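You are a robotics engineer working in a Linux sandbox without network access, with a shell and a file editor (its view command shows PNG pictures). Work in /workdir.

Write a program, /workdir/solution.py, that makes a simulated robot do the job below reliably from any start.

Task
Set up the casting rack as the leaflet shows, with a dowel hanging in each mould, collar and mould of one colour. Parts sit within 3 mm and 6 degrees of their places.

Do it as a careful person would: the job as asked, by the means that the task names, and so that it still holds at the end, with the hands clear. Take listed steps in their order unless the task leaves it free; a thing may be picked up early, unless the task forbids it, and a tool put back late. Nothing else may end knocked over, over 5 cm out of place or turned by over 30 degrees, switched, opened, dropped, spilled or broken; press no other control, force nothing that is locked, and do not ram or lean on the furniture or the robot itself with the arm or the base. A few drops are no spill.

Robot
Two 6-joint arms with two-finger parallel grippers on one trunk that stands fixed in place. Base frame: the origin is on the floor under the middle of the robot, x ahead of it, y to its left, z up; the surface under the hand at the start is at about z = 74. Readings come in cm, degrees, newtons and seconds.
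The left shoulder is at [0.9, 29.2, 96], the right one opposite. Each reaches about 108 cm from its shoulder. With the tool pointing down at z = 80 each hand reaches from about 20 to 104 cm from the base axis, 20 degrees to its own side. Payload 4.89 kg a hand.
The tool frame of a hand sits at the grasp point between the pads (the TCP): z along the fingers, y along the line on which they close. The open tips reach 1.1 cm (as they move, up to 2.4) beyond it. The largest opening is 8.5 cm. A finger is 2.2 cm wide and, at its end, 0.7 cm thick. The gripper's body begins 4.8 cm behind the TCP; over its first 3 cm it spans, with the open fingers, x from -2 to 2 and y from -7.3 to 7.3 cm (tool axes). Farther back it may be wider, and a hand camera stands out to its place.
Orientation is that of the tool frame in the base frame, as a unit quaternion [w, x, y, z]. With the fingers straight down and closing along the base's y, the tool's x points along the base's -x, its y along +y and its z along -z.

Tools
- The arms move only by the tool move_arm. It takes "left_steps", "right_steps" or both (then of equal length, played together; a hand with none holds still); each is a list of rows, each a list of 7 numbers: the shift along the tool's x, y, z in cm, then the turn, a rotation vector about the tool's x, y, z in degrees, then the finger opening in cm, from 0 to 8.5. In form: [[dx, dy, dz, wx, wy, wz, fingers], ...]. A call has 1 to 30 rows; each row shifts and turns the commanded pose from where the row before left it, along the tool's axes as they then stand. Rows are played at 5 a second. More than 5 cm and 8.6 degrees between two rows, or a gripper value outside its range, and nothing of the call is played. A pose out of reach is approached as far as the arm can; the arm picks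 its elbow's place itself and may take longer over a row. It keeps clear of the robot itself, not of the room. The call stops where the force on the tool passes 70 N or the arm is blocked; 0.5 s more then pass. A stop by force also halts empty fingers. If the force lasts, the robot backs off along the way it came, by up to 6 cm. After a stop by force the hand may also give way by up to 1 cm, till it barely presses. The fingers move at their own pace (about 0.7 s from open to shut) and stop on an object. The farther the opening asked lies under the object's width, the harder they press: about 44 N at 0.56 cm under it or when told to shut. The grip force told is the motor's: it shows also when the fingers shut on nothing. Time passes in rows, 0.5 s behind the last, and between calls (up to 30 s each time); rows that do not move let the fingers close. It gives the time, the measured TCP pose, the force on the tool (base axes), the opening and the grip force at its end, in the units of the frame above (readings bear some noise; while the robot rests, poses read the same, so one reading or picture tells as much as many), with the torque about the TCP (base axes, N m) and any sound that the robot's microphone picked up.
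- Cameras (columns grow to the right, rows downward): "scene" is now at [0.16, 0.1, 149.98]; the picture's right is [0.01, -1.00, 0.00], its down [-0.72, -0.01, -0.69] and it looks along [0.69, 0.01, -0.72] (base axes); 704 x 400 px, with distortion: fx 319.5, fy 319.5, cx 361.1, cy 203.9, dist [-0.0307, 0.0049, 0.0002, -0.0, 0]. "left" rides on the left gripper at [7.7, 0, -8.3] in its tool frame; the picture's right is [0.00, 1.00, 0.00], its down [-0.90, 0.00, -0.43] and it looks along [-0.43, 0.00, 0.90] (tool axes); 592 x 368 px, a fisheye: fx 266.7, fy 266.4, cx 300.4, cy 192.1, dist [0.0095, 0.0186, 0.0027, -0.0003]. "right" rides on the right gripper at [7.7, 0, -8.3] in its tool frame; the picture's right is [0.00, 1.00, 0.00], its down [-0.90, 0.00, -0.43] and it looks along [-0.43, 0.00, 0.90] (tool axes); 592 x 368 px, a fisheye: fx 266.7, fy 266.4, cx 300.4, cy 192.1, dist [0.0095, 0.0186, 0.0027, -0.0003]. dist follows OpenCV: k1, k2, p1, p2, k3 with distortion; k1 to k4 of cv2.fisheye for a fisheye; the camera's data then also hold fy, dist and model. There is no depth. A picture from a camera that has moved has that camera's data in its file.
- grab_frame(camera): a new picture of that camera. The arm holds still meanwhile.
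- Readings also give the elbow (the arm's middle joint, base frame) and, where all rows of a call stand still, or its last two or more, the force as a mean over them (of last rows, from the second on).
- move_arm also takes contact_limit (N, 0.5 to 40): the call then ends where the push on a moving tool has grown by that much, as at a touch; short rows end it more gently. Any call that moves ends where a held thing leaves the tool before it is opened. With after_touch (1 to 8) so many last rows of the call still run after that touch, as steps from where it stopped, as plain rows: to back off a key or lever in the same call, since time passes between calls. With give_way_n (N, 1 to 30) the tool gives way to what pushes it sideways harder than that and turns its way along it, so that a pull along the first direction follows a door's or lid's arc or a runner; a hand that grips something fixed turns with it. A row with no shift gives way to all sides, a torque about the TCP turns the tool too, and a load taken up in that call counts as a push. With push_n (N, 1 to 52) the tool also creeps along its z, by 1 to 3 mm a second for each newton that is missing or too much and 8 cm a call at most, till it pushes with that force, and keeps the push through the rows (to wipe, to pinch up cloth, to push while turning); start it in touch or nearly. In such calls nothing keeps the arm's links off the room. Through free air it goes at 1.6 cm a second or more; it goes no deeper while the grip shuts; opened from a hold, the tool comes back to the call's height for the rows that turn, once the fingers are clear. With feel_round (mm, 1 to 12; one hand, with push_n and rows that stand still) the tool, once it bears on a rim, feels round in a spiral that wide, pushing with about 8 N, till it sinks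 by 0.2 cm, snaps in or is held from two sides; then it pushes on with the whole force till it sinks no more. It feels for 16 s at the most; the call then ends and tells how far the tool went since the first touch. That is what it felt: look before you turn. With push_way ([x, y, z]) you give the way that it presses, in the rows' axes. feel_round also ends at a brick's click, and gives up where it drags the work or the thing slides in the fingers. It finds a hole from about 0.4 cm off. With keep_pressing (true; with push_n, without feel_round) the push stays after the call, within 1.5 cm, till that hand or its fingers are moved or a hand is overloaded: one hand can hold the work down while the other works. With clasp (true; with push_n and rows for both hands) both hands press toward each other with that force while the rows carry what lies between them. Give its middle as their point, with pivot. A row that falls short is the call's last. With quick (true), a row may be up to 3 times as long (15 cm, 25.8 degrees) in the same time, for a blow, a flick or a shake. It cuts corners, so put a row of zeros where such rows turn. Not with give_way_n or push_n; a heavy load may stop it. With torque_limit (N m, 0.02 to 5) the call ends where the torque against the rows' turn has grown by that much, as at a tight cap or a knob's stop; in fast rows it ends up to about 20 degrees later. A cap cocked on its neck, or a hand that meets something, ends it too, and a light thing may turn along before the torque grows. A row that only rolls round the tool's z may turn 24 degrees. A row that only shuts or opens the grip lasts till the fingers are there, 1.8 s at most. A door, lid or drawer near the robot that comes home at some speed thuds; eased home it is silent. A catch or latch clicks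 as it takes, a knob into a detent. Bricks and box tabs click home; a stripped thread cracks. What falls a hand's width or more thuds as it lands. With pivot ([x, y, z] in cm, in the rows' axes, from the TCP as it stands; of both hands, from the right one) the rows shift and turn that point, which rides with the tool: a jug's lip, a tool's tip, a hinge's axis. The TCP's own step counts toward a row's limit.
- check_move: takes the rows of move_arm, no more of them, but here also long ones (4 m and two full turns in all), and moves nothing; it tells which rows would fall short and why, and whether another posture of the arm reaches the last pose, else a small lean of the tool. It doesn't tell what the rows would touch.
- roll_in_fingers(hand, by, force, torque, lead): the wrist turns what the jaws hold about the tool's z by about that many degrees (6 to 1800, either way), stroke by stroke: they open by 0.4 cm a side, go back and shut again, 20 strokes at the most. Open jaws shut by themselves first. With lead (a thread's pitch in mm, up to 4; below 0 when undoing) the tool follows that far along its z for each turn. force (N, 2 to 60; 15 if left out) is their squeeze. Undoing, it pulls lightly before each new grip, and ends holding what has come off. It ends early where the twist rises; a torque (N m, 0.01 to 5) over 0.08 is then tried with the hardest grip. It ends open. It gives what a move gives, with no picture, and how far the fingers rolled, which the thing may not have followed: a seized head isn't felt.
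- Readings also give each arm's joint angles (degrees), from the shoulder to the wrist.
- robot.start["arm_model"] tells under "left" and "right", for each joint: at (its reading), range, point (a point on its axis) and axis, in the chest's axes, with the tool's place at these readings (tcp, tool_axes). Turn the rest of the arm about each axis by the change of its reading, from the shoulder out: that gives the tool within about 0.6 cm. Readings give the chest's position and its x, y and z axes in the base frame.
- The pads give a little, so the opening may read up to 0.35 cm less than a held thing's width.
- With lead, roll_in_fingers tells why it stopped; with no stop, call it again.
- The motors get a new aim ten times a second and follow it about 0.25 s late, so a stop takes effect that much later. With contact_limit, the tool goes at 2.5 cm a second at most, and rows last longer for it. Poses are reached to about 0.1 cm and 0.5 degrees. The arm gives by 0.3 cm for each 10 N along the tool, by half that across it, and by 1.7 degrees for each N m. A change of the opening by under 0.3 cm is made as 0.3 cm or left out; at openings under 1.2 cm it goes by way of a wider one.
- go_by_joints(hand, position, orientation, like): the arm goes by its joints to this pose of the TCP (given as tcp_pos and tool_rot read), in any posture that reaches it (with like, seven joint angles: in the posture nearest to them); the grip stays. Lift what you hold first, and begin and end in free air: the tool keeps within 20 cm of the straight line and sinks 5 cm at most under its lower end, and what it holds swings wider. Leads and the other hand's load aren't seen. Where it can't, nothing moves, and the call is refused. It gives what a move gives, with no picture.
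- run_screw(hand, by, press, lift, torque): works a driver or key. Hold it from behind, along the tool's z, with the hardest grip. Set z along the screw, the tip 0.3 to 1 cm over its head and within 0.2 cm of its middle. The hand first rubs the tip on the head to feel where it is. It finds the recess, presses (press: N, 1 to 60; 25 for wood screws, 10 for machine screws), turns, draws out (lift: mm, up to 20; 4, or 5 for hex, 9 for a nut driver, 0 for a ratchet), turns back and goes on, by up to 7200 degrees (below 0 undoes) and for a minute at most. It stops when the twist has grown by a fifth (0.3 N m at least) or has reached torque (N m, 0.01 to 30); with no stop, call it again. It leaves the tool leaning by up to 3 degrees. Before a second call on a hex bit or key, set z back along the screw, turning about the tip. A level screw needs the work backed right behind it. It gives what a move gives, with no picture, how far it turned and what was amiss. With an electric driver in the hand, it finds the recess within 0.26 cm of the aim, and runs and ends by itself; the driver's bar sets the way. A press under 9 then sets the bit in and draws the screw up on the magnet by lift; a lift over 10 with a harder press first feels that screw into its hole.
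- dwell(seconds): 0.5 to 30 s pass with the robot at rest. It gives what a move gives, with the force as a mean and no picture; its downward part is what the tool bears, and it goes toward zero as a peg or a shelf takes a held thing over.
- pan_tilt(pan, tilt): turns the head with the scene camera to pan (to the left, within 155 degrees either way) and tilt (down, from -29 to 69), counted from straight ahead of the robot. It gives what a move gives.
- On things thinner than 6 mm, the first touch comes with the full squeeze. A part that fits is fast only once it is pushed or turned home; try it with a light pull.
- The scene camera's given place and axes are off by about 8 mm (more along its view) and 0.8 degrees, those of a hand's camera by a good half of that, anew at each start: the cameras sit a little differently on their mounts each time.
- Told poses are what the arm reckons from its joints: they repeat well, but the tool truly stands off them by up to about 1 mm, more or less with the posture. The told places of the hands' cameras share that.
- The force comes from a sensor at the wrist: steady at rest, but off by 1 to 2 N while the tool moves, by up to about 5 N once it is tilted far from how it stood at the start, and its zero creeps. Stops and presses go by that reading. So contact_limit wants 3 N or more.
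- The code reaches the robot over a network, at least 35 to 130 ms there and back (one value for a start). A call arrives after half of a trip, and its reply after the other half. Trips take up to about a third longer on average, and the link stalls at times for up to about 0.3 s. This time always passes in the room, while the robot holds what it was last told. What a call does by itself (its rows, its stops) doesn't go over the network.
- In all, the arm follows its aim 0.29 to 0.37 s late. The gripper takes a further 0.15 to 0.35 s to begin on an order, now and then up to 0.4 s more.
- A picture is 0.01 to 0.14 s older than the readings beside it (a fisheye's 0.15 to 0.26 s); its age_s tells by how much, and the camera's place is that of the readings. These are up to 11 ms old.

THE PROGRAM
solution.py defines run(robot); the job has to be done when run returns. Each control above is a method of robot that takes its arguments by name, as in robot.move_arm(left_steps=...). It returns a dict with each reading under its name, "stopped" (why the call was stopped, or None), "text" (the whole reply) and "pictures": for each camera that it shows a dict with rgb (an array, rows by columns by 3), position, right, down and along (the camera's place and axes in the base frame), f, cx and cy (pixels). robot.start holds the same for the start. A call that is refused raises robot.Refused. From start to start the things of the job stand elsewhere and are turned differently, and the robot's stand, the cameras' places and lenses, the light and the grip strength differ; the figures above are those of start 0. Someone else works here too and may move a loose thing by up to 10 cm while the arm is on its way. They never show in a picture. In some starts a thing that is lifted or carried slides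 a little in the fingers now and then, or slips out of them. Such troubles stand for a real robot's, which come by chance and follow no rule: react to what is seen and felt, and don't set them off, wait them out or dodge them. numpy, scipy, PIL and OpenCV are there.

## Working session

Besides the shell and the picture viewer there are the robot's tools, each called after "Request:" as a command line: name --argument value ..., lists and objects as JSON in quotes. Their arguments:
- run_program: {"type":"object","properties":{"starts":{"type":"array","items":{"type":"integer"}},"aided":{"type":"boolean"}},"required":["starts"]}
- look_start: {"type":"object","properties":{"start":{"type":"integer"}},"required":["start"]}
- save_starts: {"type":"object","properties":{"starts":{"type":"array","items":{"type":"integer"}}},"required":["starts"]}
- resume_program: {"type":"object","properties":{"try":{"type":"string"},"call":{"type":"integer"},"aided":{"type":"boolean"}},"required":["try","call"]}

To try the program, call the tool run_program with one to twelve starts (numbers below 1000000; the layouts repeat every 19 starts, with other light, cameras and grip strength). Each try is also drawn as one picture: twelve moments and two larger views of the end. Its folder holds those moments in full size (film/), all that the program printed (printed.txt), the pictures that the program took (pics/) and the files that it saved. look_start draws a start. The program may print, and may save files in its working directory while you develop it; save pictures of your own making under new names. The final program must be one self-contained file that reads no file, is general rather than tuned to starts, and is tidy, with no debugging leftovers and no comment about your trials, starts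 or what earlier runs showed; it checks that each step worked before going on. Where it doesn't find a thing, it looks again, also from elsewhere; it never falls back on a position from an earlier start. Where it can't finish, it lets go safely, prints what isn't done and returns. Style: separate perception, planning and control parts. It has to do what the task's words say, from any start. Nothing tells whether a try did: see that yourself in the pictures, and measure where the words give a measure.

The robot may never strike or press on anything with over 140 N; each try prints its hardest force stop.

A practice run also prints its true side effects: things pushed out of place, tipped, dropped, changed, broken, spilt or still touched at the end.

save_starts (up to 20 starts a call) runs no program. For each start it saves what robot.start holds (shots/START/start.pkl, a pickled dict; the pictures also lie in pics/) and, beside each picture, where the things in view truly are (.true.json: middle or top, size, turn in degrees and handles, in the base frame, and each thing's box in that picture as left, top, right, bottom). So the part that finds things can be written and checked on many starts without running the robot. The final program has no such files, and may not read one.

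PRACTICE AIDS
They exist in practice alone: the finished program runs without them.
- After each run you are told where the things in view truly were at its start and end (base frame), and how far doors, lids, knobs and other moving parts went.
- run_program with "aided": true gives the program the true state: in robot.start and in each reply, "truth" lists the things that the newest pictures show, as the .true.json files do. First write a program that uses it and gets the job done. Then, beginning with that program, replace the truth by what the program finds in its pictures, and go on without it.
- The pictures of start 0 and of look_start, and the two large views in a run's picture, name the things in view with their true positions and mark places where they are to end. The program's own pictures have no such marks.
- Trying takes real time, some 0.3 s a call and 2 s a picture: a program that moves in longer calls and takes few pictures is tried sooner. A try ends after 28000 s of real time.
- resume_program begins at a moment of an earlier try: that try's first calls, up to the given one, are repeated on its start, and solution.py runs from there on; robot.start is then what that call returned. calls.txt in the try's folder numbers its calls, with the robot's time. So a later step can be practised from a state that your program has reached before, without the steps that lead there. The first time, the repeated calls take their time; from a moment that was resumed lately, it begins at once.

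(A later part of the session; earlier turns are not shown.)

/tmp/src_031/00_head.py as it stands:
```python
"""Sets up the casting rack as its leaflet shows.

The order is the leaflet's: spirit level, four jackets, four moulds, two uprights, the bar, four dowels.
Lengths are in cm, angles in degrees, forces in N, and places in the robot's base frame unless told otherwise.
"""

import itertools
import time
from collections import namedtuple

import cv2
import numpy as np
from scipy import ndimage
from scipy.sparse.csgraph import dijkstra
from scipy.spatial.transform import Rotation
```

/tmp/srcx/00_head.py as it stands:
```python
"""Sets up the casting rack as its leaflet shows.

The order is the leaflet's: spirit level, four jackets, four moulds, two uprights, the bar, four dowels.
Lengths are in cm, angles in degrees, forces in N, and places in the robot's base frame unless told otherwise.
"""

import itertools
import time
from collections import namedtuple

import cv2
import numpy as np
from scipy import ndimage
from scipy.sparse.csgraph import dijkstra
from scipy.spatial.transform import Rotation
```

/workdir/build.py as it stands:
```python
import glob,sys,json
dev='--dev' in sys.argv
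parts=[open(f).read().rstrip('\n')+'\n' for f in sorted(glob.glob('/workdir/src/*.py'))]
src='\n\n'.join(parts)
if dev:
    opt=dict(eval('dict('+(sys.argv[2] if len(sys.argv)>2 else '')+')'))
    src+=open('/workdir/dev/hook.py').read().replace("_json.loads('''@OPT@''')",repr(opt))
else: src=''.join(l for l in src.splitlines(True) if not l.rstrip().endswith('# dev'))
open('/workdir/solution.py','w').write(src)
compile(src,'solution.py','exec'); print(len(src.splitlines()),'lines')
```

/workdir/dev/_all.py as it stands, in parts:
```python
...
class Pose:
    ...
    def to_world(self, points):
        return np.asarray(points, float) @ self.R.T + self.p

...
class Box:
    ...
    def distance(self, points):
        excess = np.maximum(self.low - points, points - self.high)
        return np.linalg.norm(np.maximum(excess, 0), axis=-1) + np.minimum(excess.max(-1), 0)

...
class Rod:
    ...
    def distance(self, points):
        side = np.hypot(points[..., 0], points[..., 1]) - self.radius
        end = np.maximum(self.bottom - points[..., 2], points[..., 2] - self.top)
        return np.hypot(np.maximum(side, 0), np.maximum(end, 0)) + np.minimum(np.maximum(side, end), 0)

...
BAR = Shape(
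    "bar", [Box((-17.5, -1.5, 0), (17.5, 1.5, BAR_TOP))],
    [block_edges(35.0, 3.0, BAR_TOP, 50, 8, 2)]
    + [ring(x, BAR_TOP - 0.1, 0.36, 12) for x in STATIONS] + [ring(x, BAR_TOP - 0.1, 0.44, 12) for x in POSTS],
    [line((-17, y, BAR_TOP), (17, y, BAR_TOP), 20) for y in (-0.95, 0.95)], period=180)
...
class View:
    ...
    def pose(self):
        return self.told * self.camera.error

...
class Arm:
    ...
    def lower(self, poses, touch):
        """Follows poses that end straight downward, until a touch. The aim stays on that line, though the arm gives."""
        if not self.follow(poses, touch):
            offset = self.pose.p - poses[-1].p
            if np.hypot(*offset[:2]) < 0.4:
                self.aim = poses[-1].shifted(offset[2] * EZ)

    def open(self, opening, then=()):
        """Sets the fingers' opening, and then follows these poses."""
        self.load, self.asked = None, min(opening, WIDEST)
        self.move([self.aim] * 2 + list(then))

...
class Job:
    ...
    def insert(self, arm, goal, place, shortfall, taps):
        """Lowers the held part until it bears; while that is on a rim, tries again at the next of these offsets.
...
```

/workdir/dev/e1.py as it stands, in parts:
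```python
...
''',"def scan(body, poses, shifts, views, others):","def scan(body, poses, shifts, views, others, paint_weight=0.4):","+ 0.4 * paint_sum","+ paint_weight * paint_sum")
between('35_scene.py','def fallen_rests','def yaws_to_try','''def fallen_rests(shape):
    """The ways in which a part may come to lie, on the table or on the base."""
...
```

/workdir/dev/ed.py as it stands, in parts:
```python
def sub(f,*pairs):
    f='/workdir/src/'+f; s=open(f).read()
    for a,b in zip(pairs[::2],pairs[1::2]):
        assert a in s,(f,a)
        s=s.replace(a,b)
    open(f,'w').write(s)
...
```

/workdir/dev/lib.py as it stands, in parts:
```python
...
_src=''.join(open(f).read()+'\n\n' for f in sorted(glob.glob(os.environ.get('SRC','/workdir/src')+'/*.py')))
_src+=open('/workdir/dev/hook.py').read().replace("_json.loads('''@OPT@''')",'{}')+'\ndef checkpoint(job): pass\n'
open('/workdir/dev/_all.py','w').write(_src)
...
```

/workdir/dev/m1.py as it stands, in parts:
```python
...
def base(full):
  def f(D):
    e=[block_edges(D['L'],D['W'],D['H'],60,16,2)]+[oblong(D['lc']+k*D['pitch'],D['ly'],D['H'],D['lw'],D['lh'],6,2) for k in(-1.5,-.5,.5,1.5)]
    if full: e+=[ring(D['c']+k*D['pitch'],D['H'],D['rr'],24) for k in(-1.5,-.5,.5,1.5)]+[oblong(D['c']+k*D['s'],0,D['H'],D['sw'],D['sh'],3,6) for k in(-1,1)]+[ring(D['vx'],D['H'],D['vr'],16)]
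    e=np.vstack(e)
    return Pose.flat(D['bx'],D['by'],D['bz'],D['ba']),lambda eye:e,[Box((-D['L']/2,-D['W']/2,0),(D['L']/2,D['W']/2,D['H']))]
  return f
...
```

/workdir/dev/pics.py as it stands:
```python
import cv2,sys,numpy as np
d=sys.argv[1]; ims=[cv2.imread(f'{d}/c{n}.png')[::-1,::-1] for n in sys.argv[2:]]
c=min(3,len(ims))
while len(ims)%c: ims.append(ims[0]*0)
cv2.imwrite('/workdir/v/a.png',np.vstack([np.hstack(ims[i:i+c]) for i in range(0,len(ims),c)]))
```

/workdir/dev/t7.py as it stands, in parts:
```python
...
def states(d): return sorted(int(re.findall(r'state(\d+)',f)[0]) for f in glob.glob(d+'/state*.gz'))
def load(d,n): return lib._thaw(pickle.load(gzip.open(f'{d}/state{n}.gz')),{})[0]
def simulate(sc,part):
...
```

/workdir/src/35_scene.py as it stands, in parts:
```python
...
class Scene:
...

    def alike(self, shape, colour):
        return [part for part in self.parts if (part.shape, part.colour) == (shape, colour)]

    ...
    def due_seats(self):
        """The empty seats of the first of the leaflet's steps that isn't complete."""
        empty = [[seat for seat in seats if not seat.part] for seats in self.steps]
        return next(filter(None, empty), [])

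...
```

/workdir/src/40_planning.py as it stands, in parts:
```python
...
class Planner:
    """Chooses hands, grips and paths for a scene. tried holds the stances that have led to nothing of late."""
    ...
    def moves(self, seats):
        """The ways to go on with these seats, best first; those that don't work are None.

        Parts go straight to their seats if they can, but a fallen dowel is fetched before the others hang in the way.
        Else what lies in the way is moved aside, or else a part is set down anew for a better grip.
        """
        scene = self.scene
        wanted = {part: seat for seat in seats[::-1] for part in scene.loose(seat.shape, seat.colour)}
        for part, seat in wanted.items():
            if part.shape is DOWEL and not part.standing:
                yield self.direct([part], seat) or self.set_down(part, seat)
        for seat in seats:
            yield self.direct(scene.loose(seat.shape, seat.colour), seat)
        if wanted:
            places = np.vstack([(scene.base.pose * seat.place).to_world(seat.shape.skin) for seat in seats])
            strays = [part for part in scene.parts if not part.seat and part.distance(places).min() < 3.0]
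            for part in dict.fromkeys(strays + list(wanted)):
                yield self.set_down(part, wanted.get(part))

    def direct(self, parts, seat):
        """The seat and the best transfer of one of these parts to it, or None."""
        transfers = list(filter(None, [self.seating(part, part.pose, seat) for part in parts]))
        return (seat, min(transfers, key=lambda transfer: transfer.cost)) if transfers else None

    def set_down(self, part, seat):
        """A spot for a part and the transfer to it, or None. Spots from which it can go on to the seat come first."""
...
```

```bash
cd /workdir; cat > /tmp/e.py <<'EOF'
import sys; sys.path.insert(0,'/workdir/dev')
from ed import *
sub('40_planning.py',
'''        Else what lies in the way is moved aside, or else a part is set down anew for a better grip.
''','''        Else what lies on a seat is moved aside, a part is set down anew for a better grip, or its neighbour is moved.
''',
'''        if wanted:
            places = np.vstack([(scene.base.pose * seat.place).to_world(seat.shape.skin) for seat in seats])
            strays = [part for part in scene.parts if not part.seat and part.distance(places).min() < 3.0]
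            for part in dict.fromkeys(strays + list(wanted)):
                yield self.set_down(part, wanted.get(part))
''','''        if not wanted:
            return
        loose = [part for part in scene.parts if not part.seat]
        places = np.vstack([(scene.base.pose * seat.place).to_world(seat.shape.skin) for seat in seats])
        for part in dict.fromkeys([part for part in loose if part.distance(places).min() < 3.0] + list(wanted)):
            yield self.set_down(part, wanted.get(part))
        for (part, seat), other in itertools.product(wanted.items(), loose):
            if other not in wanted and other.distance(part.skin).min() < 8.0:
                eased = Planner(scene.without(other))
                yield (eased.direct([part], seat) or eased.set_down(part, seat)) and self.set_down(other, None)
''')
sub('35_scene.py',
'''    def alike(self, shape, colour):
''','''    def without(self, part):
        rest = copy.copy(self)
        rest.parts = [other for other in self.parts if other is not part]
        return rest

    def alike(self, shape, colour):
''')
sub('00_head.py','import itertools\n','import copy\nimport itertools\n')
EOF
python3 /tmp/e.py; cat > dev/t31.py <<'EOF'
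from t7 import *
sc=load(sys.argv[1],int(sys.argv[2])); s=sc.due_seats()[0]; t=time.time()
print(simulate(sc,sc.loose(s.shape,s.colour)[0]),time.time()-t)
EOF
python3 dev/t31.py runs/036_start35 245; python3 dev/t31.py runs/036_start34 229; rm -f v/a.png; python3 dev/pics.py runs/036_start35 240 242 245
```

```text
['(bar)r2w3.0/10>10tilt0', 'l16w3.6/54>50S short0.9'] 27.06223177909851
['l14w1.4/2>35tilt55', 'l16w1.4/35>35tilt55', 'l16w1.4/35>35tilt55', 'l16w1.4/35>35tilt55', 'LOOP'] 63.16536068916321
```

View /workdir/v/a.png

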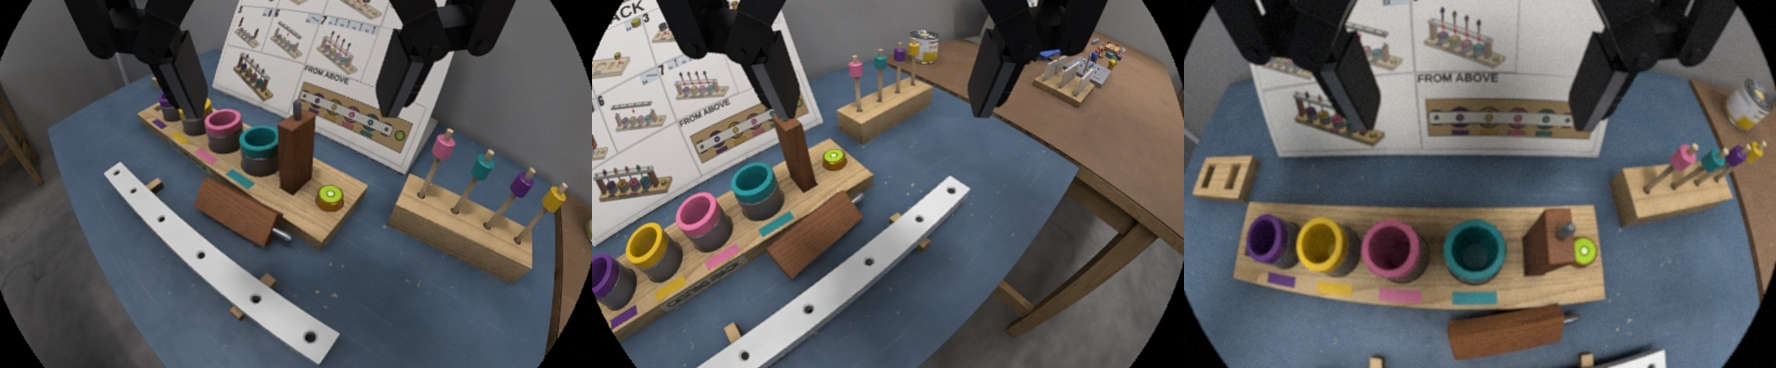

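```bash
cd /workdir; python3 build.py --dev "state='/workdir/runs/036_start35/state245.gz',seats=2"; cat dev/q.sh
```

```text
2509 lines
#!/bin/bash
# short form: only picks, setbacks, taps and large in-hand changes
python3 - "$@" <<'P'
import sys,re
for d in sys.argv[1:]:
    print('==',d); line=''
    for l in open(d+'/printed.txt'):
        l=re.sub(r' +',' ',l.rstrip()).replace('[ ','[').replace(' ]',']')
        m=re.match(r'\[(\d+)\] (\w+)(.*)',l)
        if not m:
            if re.match(r'Look|Stop|Not|While|The|real|Trace| File|\w*Error',l): print(line); line=''; print(l[:150])
            continue
        n,k,r=m.groups(); nums=[float(x) for x in re.findall(r'-?\d+\.?\d*(?:e-?\d+)?',r)]
        if k in('scores','rack','support','error','inspect','grip','band','merit'):
            if k=='rack' and ('None' in r or max(map(abs,nums[:2]))>.15): line+=f' RACK{n}{r[:24]}'
            if k=='grip' and abs(nums[0]-nums[1])>.15: line+=f' GRIP{nums[:2]}'
        elif k=='seen':
            if 'None' in r or max(map(abs,nums[:2]))>.3 or nums[3]<.7: line+=f' seen{n}{r}'
        elif k=='held':
            if max(map(abs,nums[:3]))>.15 or nums[6]<.75: line+=f' held{n}{r[:-10]}'
        elif k=='lowered': line+=f' L{nums[2]}'+(f'@{nums[0]},{nums[1]}' if nums[0] or nums[1] else '')
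        elif k=='verify':
            if 'None' in r or max(map(abs,nums[:2]))>.2 or nums[3]<.75: line+=f' verify{n}{r}'
        elif k=='stop': line+=f' STOP{n}{r[:70]}'
        else:
            if line: print(line)
            line=f'[{n}] {k}{r}'.replace(' False','').replace('. ',' ').replace('.]',']').replace('] 0.0',']')[:150]
    print(line)
P
```

Request:
resume_program --try "036_start35" --call 245

```text
start 35: the program ran to its end; ended at 1251 s after 151 calls; force stops 0; side effects: none; picture: runs/037_start35/film.png
truly, at the start (base frame, cm): casting rack base middle [67.9, 2.8, 75.1], turned -89.0 degrees; round spirit level middle [84.5, -41.0, 74.9], turned 81.0 degrees; mould jacket middle [53.5, 18.6, 75.7], turned -91.0 degrees; silicone mould middle [56.0, -38.1, 76.4], turned -49.0 degrees; collared dowel middle [74.8, -32.0, 80.4], turned 96.0 degrees; mould jacket middle [52.2, 39.6, 75.7], turned -159.0 degrees; silicone mould middle [65.2, -26.4, 76.4], turned -166.0 degrees; collared dowel middle [75.4, -36.0, 80.4], turned 96.0 degrees; mould jacket middle [54.9, 28.3, 75.7], turned -80.0 degrees; silicone mould middle [83.2, -30.3, 76.4], turned -19.0 degrees; collared dowel middle [74.1, -23.4, 80.4], turned 96.0 degrees; mould jacket middle [84.6, 29.7, 75.7], turned 70.0 degrees; silicone mould middle [47.8, -9.0, 76.4], turned -97.0 degrees; collared dowel middle [74.2, -27.6, 80.4], turned 96.0 degrees; rack upright middle [87.1, 41.4, 80.0], turned -77.0 degrees; rack upright middle [66.9, 39.3, 80.0], turned -34.0 degrees
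truly, at the end (base frame, cm): casting rack base middle [69.3, 2.8, 75.1], turned -93.0 degrees; round spirit level middle [68.3, -15.1, 76.5], turned 92.0 degrees; mould jacket middle [69.5, 8.5, 77.0], turned -96.0 degrees; silicone mould middle [69.8, 15.3, 77.7], turned -8.0 degrees; collared dowel middle [74.8, -32.0, 80.4], turned 96.0 degrees; mould jacket middle [69.2, 1.8, 77.0], turned 153.0 degrees; silicone mould middle [69.5, 8.5, 77.7], turned -140.0 degrees; collared dowel middle [75.4, -36.0, 80.4], turned 96.0 degrees; mould jacket middle [68.9, -5.1, 77.0], turned -112.0 degrees; silicone mould middle [69.2, 1.8, 77.7], turned 7.0 degrees; collared dowel middle [74.1, -23.4, 80.4], turned 96.0 degrees; mould jacket middle [69.9, 15.3, 77.0], turned -21.0 degrees; silicone mould middle [68.9, -5.1, 77.7], turned -86.0 degrees; collared dowel middle [74.2, -27.6, 80.4], turned 96.0 degrees; rack upright middle [68.6, -10.6, 80.7], turned -93.0 degrees; rack upright middle [70.2, 20.8, 80.7], turned -93.0 degrees
0.6 0.3]
[112]    scores [0.92 1.   0.97 0.97]
[112]    held [ 0.01 -0.02 -0.31  0.01 -2.43 -0.07] e0.97 p0.98 n103
[112]    error [0.09 0.07 1.17]
[113]    lowered 0 0 -0.01 [1.1 0.6 0. ]
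[115]    verify [-0.05  0.02  0.  ] e0.98 p0.99 n152
Looking again: the bar had to be set down on the way.
[117] upright False left 16.4 3.6 [ 59. -12.  78. -52. -29.  48.] 0.87
[120]    seen [-0.02 -0.01  0.  ] e0.84 p0.95 n47
[122]    seen [ 0.08 -0.03  0.  ] e0.91 p0.98 n64
[123]    grip 3.6 3.6 [ 1.  -1.7  3.5]
[126]    scores [0.75 0.72 0.93 0.93]
[126]    held [-0.86 -0.09  0.   -0.81  5.24  0.46] e0.74 p0.98 n52
[126]    rack [-0.03  0.02  0.  ] -0.12 e0.94 p0.97 n100
[126]    error [0.25 0.81 0.27]
[128]    scores [1.   0.96 0.93 0.93]
[128]    held [-0.   -0.01 -0.01 -0.02  0.04  0.08] e0.75 p0.98 n52
[128]    rack [-0.    0.05  0.  ] -0.05 e0.93 p0.97 n113
[128]    error [0.03 0.05 0.03]
[129]    lowered 0 0 0.44 [-1.  -0.1 -3.6]
[131]    rack [-0.02 -0.05  0.  ] 0.01 e0.94 p0.98 n155
[131]    verify [ 0.02 -0.02  0.  ] e0.95 p0.98 n70
[131] bar False left 0.3 3.0 [ 52. -21.  77. -90.  -0.   0.] 0.0
[133]    seen [0.09 0.12 0.  ] e0.98 p0.99 n157
[135]    seen [ 0.03 -0.04  0.  ] e0.96 p0.98 n80
[136]    grip 3.0 3.01 [ 0.3 -1.3 -0.1]
[139]    scores [0.99 0.95 0.92 0.92]
[139]    held [ 0.01 -0.02  0.    0.01 -0.06 -0.22] e0.92 p0.98 n70
[139]    rack None None None
[139]    support None None
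[139]    support None None
[139]    error [0.25 0.02 0.06]
[140]    lowered 0 0 1.04 [ 0.1 -1.1  1.2]
[142]    scores [0.8  0.93 0.9  0.9 ]
[142]    held [-0.03  0.    0.   -0.01  2.93 -0.04] e0.90 p0.98 n68
[142]    rack None None None
[142]    support None None
[142]    support None None
[142]    error [0.02 0.07 0.9 ]
[143]    lowered -0.15 0 1.05 [-0.1 -0.5  1.1]
[145]    scores [0.76 0.97 0.94 0.94]
[145]    held [-0.05 -0.    0.   -0.01  2.95  0.06] e0.94 p0.98 n66
[145]    rack None None None
[145]    support None None
[145]    support None None
[145]    error [0.03 0.21 0.9 ]
[146]    lowered 0.15 0 1.02 [ 0.2 -0.6  1.4]
[148]    scores [0.84 0.99 0.96 0.96]
[148]    held [-0.04 -0.    0.   -0.01  2.99  0.05] e0.95 p0.98 n70
[148]    rack None None None
[148]    support None None
[148]    support None None
[148]    error [0.05 0.2  0.89]
[149]    lowered 0 0.15 0.01 [ 0.4 -1.   1.1]
[151]    rack None None None
[151]    support None None
[151]    support None None
[151]    verify [ 0.33 -0.01  0.  ] e0.94 p0.98 n118
Stopped: enough
real time 691 cpu 115 calls 151
```

```bash
cd /workdir; bash dev/q.sh runs/037_start35; rm -f v/a.png; python3 dev/pics.py runs/037_start35 131 133 139 142 148 151
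```

```text
== runs/037_start35
[1] bar [52 23 74] right 2.2 3.0 [55 -10 78 91 10 -1] seen3 [-0.88 -0.73 0.] e0.98 p0.99 n160
Looking again: the bar has shifted.
[4] bar [52 -21 74] left 0.4 3.0 [54 -7 78 -86 -0 1] L1.32 L1.31@-0.15,0.0 L1.28@0.15,0.0 L1.27@0.0,0.15 L1.32@0.0,-0.15 L1.28 L1.25@-0.14,0.14 L1.31@-0.14,-0.14 L1.31@0.14,0.14 L1.3@0.14,-0.14 L1.31@-0.3,0.0 L1.3@0.3,0.0
Looking again: the bar didn't go in.
 held49 [-0.04 0. -0.31 -0.01 -0.03 -0.06] e0.94 L0.02
[54] bar [52 23 74] right 0.7 3.0 [54 -7 78 94 10 -1] L1.23 L1.24@-0.15,0.0 L1.24@0.15,0.0 L1.25@0.0,0.15 L1.25@0.0,-0.15 L1.25 L1.23@-0.14,0.14 L1.25@-0.14,-0.14 L1.23@0.14,0.14 L1.24@0.14,-0.14 L1.25@-0.3,0.0 L1.23@0.3,0.0
Looking again: the bar didn't go in.
 L-0.02 verify104 [0.02 -0.05 0.] e0.62 p0.93 n150
[105] bar [52 -21 74] right 0.9 3.0 [54 -6 78 -86 -0 1] held112 [0.01 -0.02 -0.31 0.01 -2.43 -0.07] e0.97  L-0.01
Looking again: the bar had to be set down on the way.
[117] upright left 16.4 3.6 [59 -12 78 -52 -29 48] 0.87 held126 [-0.86 -0.09 0. -0.81 5.24 0.46] e0.74 L0.44
[131] bar left 0.3 3.0 [52 -21 77 -90 -0 0] RACK139 None None None L1.04 RACK142 None None None L1.05@-0.15,0.0 RACK145 None None None L1.02@0.15,0.0 RACK148 None None None L0.01@0.0,0.15 RACK151 None None None verify151 [0.33 -0.01 0.] e0.94 p0.98 n118
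Stopped: enough

real time 691 cpu 115 calls 151
```

View /workdir/v/a.png

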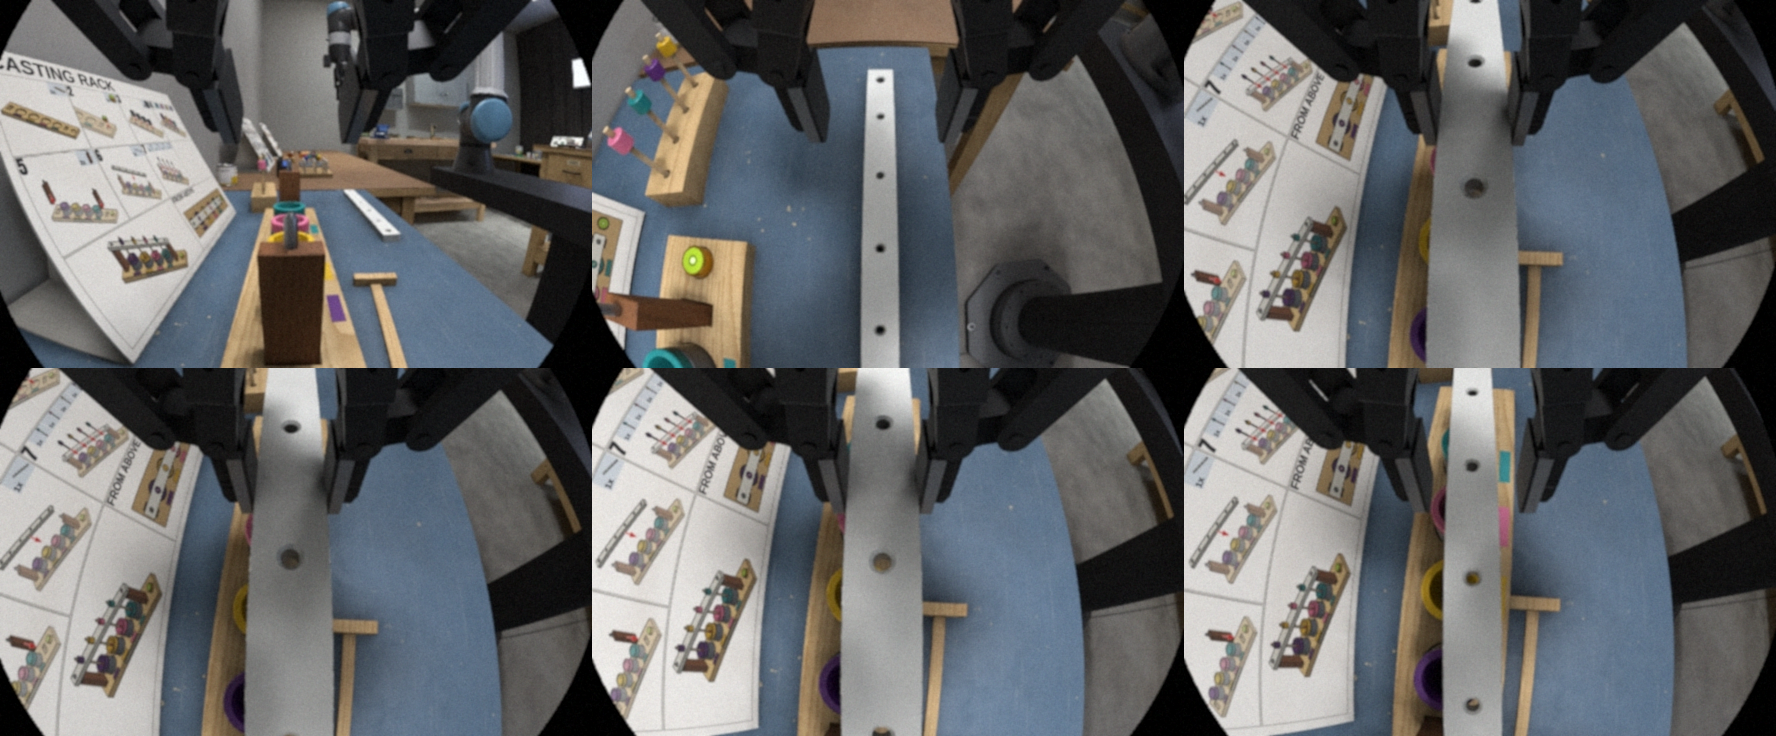

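```bash
cd /workdir; ls runs/037_start35/c*.png | sort -V | tr '\n' ' ' | sed 's#runs/037_start35/##g'; rm -f v/a.png; python3 dev/pics.py runs/037_start35 3 8 10 14 49 52 57 63 104
```

```text
c3.png c6.png c8.png c11.png c14.png c17.png c20.png c23.png c26.png c29.png c32.png c35.png c38.png c41.png c44.png c49.png c52.png c56.png c58.png c63.png c66.png c69.png c72.png c75.png c78.png c81.png c84.png c87.png c90.png c93.png c96.png c101.png c104.png c107.png c109.png c112.png c115.png c120.png c122.png c126.png c128.png c131.png c133.png c135.png c139.png c142.png c145.png c148.png c151.png [ WARN:0@0.013] global loadsave.cpp:275 findDecoder imread_('runs/037_start35/c10.png'): can't open/read file: check file path/integrity
Traceback (most recent call last):
  File "/workdir/dev/pics.py", line 2, in <module>
    d=sys.argv[1]; ims=[cv2.imread(f'{d}/c{n}.png')[::-1,::-1] for n in sys.argv[2:]]
                        ~~~~~~~~~~~~~~~~~~~~~~~~~~~^^^^^^^^^^^
TypeError: 'NoneType' object is not subscriptable
```

```bash
cd /workdir; rm -f v/a.png; python3 dev/pics.py runs/037_start35 3 8 11 49 52 63 104 112 115
```

```text
(no output)
```

View /workdir/v/a.png

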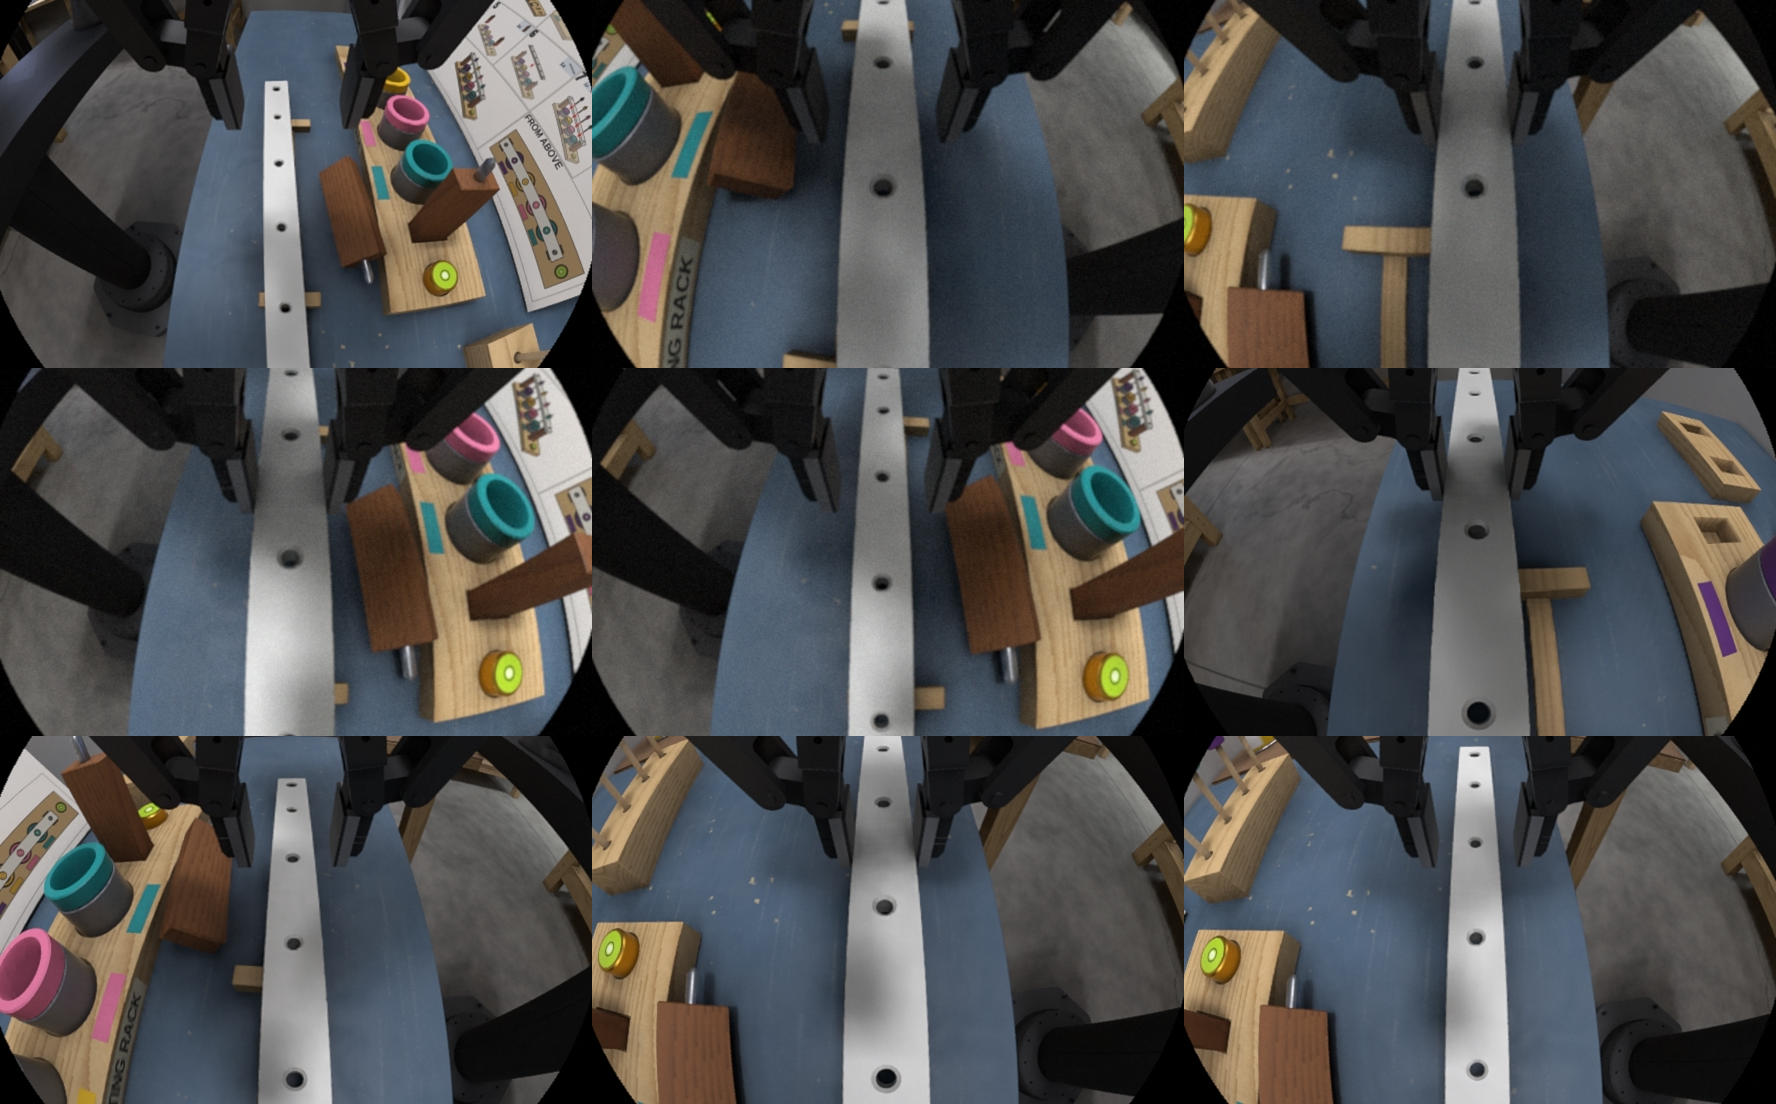

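```bash
cd /workdir; cat > dev/t32.py <<'EOF'
from t7 import *
ims=[]
for d in sys.argv[1:]:
    sc=load(d,states(d)[0]); g=sc.clutter.gaps; h=(g<0).sum(2)
    im=np.zeros(h.shape+(3,),np.uint8); im[...,1]=np.where(h>0,60+h*20,0)
    im=cv2.resize(im,None,fx=2,fy=2,interpolation=0)
    for b in sc.parts+[sc.base]:
        for p in b.skin:
            i,j=((p-sc.clutter.origin)[:2]*4+1).astype(int); im[i,j,2 if b.shape is BAR else 0]=255
    im=im[::-1,::-1][100:-30,40:-40].copy(); cv2.putText(im,d[5:],(5,15),0,.5,(255,255,255)); ims.append(im)
while len(ims)%3: ims.append(ims[0]*0)
cv2.imwrite('v/a.png',np.vstack([np.hstack(ims[i:i+3]) for i in range(0,len(ims),3)]))
EOF
ls -d runs/*/state2[0-9].gz | cut -d/ -f2 | tr '\n' ' '; rm -f v/a.png; python3 dev/t32.py runs/036_start35 runs/036_start34 runs/025_start33 runs/026_start32 runs/020_start31 runs/020_start30 runs/013_start27 $(ls -d runs/*start28 runs/*start29 runs/*start25 runs/*start23 runs/*start26)
```

```text
009_start0 010_start5 011_start1 012_start21 012_start22 012_start23 013_start25 013_start26 013_start27 013_start28 014_start27 015_start27 020_start29 020_start30 020_start31 021_start30 023_start30 025_start32 025_start33 026_start32 029_start27 033_start27 036_start34 036_start35 
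```

View /workdir/v/a.png

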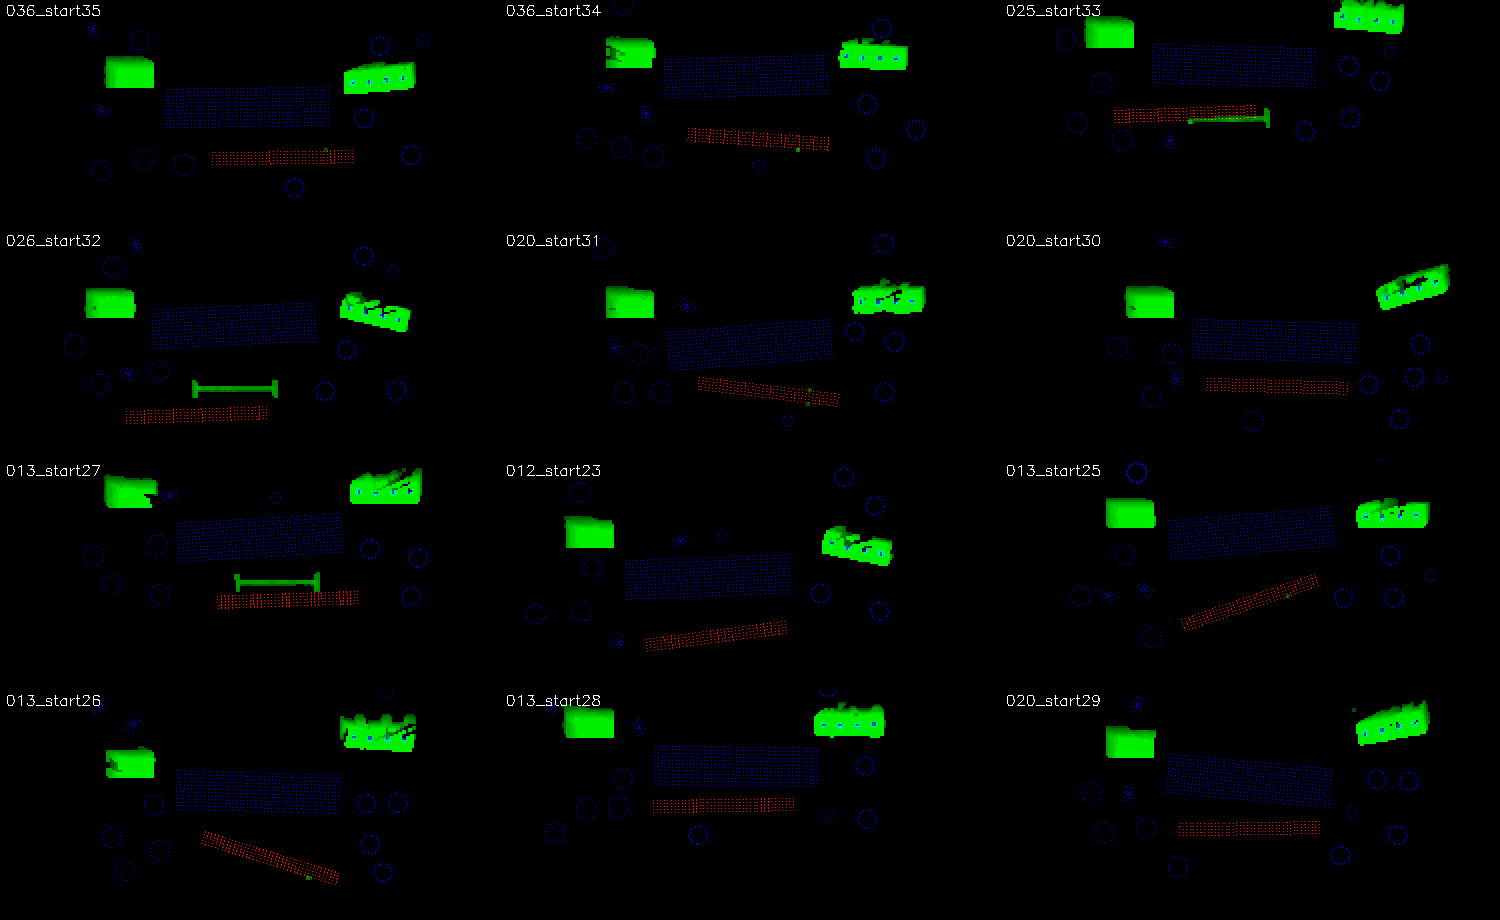

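```bash
cd /workdir; bash dev/q.sh runs/036_start35 runs/036_start34
```

```text
== runs/036_start35
[26] survey [67.89 2.87 74] -89.28 ['purple', 'yellow', 'pink', 'teal'] []
[26] spirit level right 0.1 2.8 [85 -41 77 0 -0 0] L-0.01
[38] jacket left 0.0 4.95 [54 19 78 -15 -0 0] seen42 [0.54 0.43 0.] e0.56 p0.89 n102 GRIP[4.95, 3.71]
Looking again: the jacket wasn't gripped.
[51] find [('bar', array([55.3, -5.9, 76]), 1)] ['jacket']
[57] find [('bar', array([55.3, -5.9, 76]), 1)] ['jacket']
[63] find [('bar', array([55.3, -5.9, 76]), 1)] ['jacket']
[71] find [('bar', array([55.3, -5.9, 76]), 1)] ['jacket']
[78] find [('bar', array([55.3, -5.9, 76]), 1)] ['jacket']
[87] find [('bar', array([55.3, -5.9, 76]), 1)] ['jacket']
[88] jacket right 0.1 4.95 [55 28 78 45 -0 0] L-0.03
[101] jacket left 0.1 4.95 [52 40 78 -15 -0 0] L0.04
[113] jacket left 0.1 4.95 [85 30 78 -45 -0 0]
[119] DROP jacket 0.35 [74.3 28.5 81.8]
Looking again: the jacket slipped out of the fingers.
[128] find [('jacket', array([73.5, 28.4, 77.6]), 1)] []
[129] jacket right 0.1 4.95 [58 11 78 45 -0 0] L-0.05
[142] jacket left 3.0 4.95 [73 28 80 30 31 -0] L-0.06
[153] purple mould right 0.0 4.8 [56 -38 80 0 -0 0] L-0.02
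[164] yellow mould right 0.0 4.8 [65 -26 80 15 -0 0] L-0.0
[175] pink mould right 0.4 4.8 [83 -30 80 15 -0 0] L-0.04
[187] teal mould left 0.0 4.8 [48 -9 80 -60 -0 0] L0.03
[198] upright left 0.3 3.6 [67 39 83 -33 -0 0]
[205] DROP upright 0.77 [61.8 1 84]
Looking again: the upright slipped out of the fingers.
[215] find [('jacket', array([67.7, 15.5, 77]), 0)] ['upright']
[224] glint 57.3 46
[224] glint 1.4 48
[224] find [('upright', array([61.1, -9 , 75.8]), 90)] []
[225] upright left 0.5 1.8 [87 41 84 14 10 0] L0.03
Looking again: no way was found to bring the upright to its place.
[245] glint 0.8 25
[245] glint 74.9 25
[245] find [('upright', array([61.1, -9 , 75.8]), 90)] []
Stopped: no way was found to bring the upright to its place.

Not done: upright, bar, purple dowel, yellow dowel, pink dowel, teal dowel.

real time 1141 cpu 134 calls 246

== runs/036_start34
[26] survey [75.62 3.26 74] -88.5 ['purple', 'yellow', 'pink', 'teal'] []
[26] spirit level right 0.1 2.8 [53 -0 77 0 -0 0]
[33] DROP spirit level 0.25 [54 -1.7 75.9]
Looking again: the spirit level slipped out of the fingers.
[44] find [('spirit level', array([54 , -2.2, 74.9]), 0)] []
[44] spirit level right 0.2 2.8 [54 -2 77 -30 -0 0] L0.01
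[56] jacket left 0.0 4.95 [58 34 78 15 -0 0] L0.04
[67] jacket left 0.1 4.95 [56 26 78 -45 -0 0] L0.07
[77] jacket left 0.1 4.95 [60 43 78 -30 -0 0] L0.07
[88] jacket left 0.3 4.95 [93 34 78 -30 10 0] L0.01
[98] purple mould left 0.3 4.8 [55 -29 80 -75 10 -0] L0.06
[110] yellow mould right 0.9 4.8 [88 -31 80 15 -0 0]
[117] DROP yellow mould 0.74 [66.8 -4 77.4]
Looking again: the yellow mould slipped out of the fingers.
[129] find [('yellow mould', array([66.7, -3.9, 76.4]), 0)] []
[129] yellow mould left 0.1 4.8 [67 -4 80 -60 -0 0] L0.05
[140] pink mould right 0.1 4.8 [62 -39 80 15 -0 0] L-0.01
[151] teal mould right 0.1 4.8 [69 -27 80 30 -0 0] L-0.0
[163] upright left 0.5 1.8 [66 28 84 2 10 0] L1.84 L1.96@-0.15,0.0 L0.61@0.15,0.0 L0.58@9.0,9.0
[177] upright left 0.6 3.6 [73 38 83 -2 -0 0]
[183] DROP upright 0.4 [70.7 34.7 81]
Looking again: the upright slipped out of the fingers.
[192] glint 45.7 13
[192] glint 2.5 25
[192] find [('upright', array([73.7, 27.1, 75.8]), 89)] []
[192] upright [57 33 76] left 0.2 1.8 [74 27 77 -34 1 0] seen194 [0.04 -0.01 0.] e0.68 p0.98 n81 L-0.09
Looking again: the upright had to be set down on the way.
[204] upright left 4.8 1.8 [66 33 77 0 -40 -0] L0.1
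[214] bar left 0.3 3.0 [60 0 78 -94 0 -3]
[220] DROP bar 0.79 [71.7 6 88.7]
Looking again: the bar slipped out of the fingers.
[229] find [('bar', array([67.4, 5.9, 75.5]), 88)] []
Looking again: no way was found to bring the bar to its place.
[235] find [('upright', array([75.2, 21.2, 80.7]), 0)] ['bar']
[243] find [('upright', array([75.2, 21.2, 80.7]), 0)] ['bar']
[249] find [('upright', array([75.2, 21.2, 80.7]), 0)] ['bar']
[257] find [('upright', array([75.2, 21.2, 80.7]), 0)] ['bar']
[265] find [('bar', array([68.3, 5.9, 76.4]), 4)] []
Stopped: no way was found to bring the bar to its place.

Not done: bar, purple dowel, yellow dowel, pink dowel, teal dowel.

real time 1253 cpu 150 calls 266
```

```bash
cd /workdir; cat > /tmp/a.py <<'EOF'
import sys; sys.path.insert(0,'/workdir/dev')
from t7 import *
for d in ('runs/036_start35','runs/037_start35'):
    for n in states(d):
        sc=load(d,n); print(d,n,sc.base.pose.p.round(2),round(sc.base.pose.yaw,2))
EOF
python3 /tmp/a.py; grep -n "rack" runs/037_start35/printed.txt | head; grep -n "stop" runs/037_start35/printed.txt | head
```

```text
runs/036_start35 26 [67.89  2.87 74.  ] -89.28
runs/036_start35 37 [67.89  2.92 74.  ] -89.21
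runs/036_start35 87 [67.89  2.92 74.  ] -89.21
runs/036_start35 100 [67.86  2.92 74.  ] -89.19
runs/036_start35 113 [67.93  2.91 74.  ] -89.31
runs/036_start35 128 [67.93  2.91 74.  ] -89.31
runs/036_start35 140 [67.85  2.91 74.  ] -89.22
runs/036_start35 152 [67.86  2.92 74.  ] -89.34
runs/036_start35 164 [67.85  2.95 74.  ] -89.1
runs/036_start35 175 [67.84  2.93 74.  ] -89.17
runs/036_start35 186 [67.83  2.91 74.  ] -89.15
runs/036_start35 198 [67.93  2.9  74.  ] -89.29
runs/036_start35 224 [67.93  2.9  74.  ] -89.29
runs/036_start35 237 [67.93  2.91 74.  ] -89.19
runs/036_start35 245 [67.93  2.91 74.  ] -89.19
runs/037_start35 0 [67.93  2.91 74.  ] -89.19
runs/037_start35 3 [67.93  2.91 74.  ] -89.19
runs/037_start35 53 [67.93  2.91 74.  ] -89.19
runs/037_start35 105 [67.93  2.91 74.  ] -89.19
runs/037_start35 116 [67.93  2.91 74.  ] -89.19
runs/037_start35 131 [67.88  2.91 74.  ] -89.35
136:[126]    rack [-0.03  0.02  0.  ] -0.12 e0.94 p0.97 n100
140:[128]    rack [-0.    0.05  0.  ] -0.05 e0.93 p0.97 n113
143:[131]    rack [-0.02 -0.05  0.  ] 0.01 e0.94 p0.98 n155
151:[139]    rack None None None
158:[142]    rack None None None
165:[145]    rack None None None
172:[148]    rack None None None
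177:[151]    rack None None None
```

```bash
cd /workdir; grep -c "rack None" runs/0[1-3]*/printed.txt | grep -v ":0"; echo; grep -h " rack \[" runs/0[1-3]*/printed.txt | wc -l; cat dev/r.py; cat > /tmp/a.py <<'EOF'
import sys; sys.path.insert(0,'/workdir/dev')
from t11 import *
st,calls=pickle.load(open('runs/037_start35/calls.pkl','rb'))
for n in range(129,141):
    name,kw,r=calls[n-1]; print(n,name,r['t'],r['left_tcp_pos'],r['left_force'],r['stopped'],len(kw.get('left_steps',[])),len(kw.get('right_steps',[])),r.get('sound'), [l for l in r['text'].split('\n') if 'sound' in l.lower() or 'hear' in l.lower()])
EOF
python3 /tmp/a.py; cat dev/t11.py
```

```text
runs/010_start5/printed.txt:1
runs/018_start27/printed.txt:1
runs/027_start27/printed.txt:3
runs/028_start27/printed.txt:1
runs/037_start35/printed.txt:5

502
# replay a try up to a call; shows overlays of the evidence() calls made on the listed pictures
from lib import *
import lib
def replay(d,until,show=(),quiet=True):
    R=Replay(d,until); seen={}
    ev0=lib.evidence; V0=lib.View
    class V(V0):
        def __init__(s,*a): V0.__init__(s,*a); s.n=R.n; views[R.n]=s if (R.n in show or not show) else None
    views={}
    lib.View=V
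    def evs(body,vs,others):
        e=ev0(body,vs,others)
        if len(vs)==1 and vs[0].n in show: seen.setdefault(vs[0].n,[]).append((body.at(body.pose),[o.at(o.pose) for o in others],e))
        return e
    lib.evidence=evs
    if quiet: lib.log=lambda *a:None
    job=Job(R)
    try: job.do()
    except (End,GiveUp,Setback) as e: print('end',R.n,repr(e))
    lib.evidence=ev0; lib.View=V0
    return job,views,seen
if __name__=='__main__':
    d=sys.argv[1]; show=[int(x) for x in sys.argv[2:]]
    job,views,seen=replay(d,max(show),show); ims=[]
    for n in show:
        bs={}
        for b,o,e in seen.get(n,[]):
            print(n,b,np.round(e,2),b.pose.p.round(2),round(b.pose.tilt,1)); bs.setdefault((b.shape,b.colour),(b,o))
        v=views[n]; im=overlay(v,[],sc=1.25)
        for b,o in bs.values():
            x=overlay(v,[b],sc=1.25,others=o); m=(x!=overlay(v,[],sc=1.25)).any(-1); im[m]=x[m]
        ims.append(im)
    tile(ims,2)
129 move_arm 1190.7 [67.59, 23.97, 83.4] [-1.0, -0.1, -3.6] None 17 0 None []
130 move_arm 1194.3 [67.54, 23.96, 92.33] [-0.7, 0.2, -3.9] None 11 0 None []
# search offline: RUN state-run state-n shape colour pics...
from t7 import *
def views_of(d,state,ns):
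    st=lib._thaw(pickle.load(gzip.open(state)),{}); cams=dict(zip(HANDS,[s[0] for s in st[1:]])); R=Replay(d); vs=[]
    for n in ns:
        c,p=R.picture(n); v=View(p,cams[c],R.calls[n-2][2][c+'_grip_width']); v.n=n; vs.append(v)
    return st[0],vs
def trace():
  for nm in ('guesses','dowel_guesses','seat_guesses'):
    def g(self,chart,*a,g0=getattr(lib.Scene,nm),nm=nm):
        r=g0(self,chart,*a)
        for s,b in r:
            o=self.bodies(); e=evidence(b,best_views(b,getattr(chart,'views',chart),o,4),o)
            if s or os.environ.get('ALL'): print('  ',nm,b,b.middle.round(1),round(b.pose.tilt),np.round(e,2),round(s,2),self.borne(b))
        return r
    setattr(lib.Scene,nm,g)
if __name__=='__main__':
    d,state,name=sys.argv[1:4]; ns=[int(x) for x in sys.argv[4:]]
    sc,vs=views_of(d,state,ns); trace()
    sc.forget([p for p in sc.parts if str(p)==name and not p.seat][0]); t=time.time()
    sc.search(Chart(vs,*AREA),1.0); p=sc.parts[-1]; print(p,p.middle.round(2),p.pose.tilt,sc.missing(),time.time()-t)
    tile([overlay(v,[p],sc=1,others=sc.bodies()) for v in vs],3)Traceback (most recent call last):
  File "/tmp/a.py", line 5, in <module>
    name,kw,r=calls[n-1]; print(n,name,r['t'],r['left_tcp_pos'],r['left_force'],r['stopped'],len(kw.get('left_steps',[])),len(kw.get('right_steps',[])),r.get('sound'), [l for l in r['text'].split('\n') if 'sound' in l.lower() or 'hear' in l.lower()])
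                                       ~^^^^^
KeyError: 't'
```

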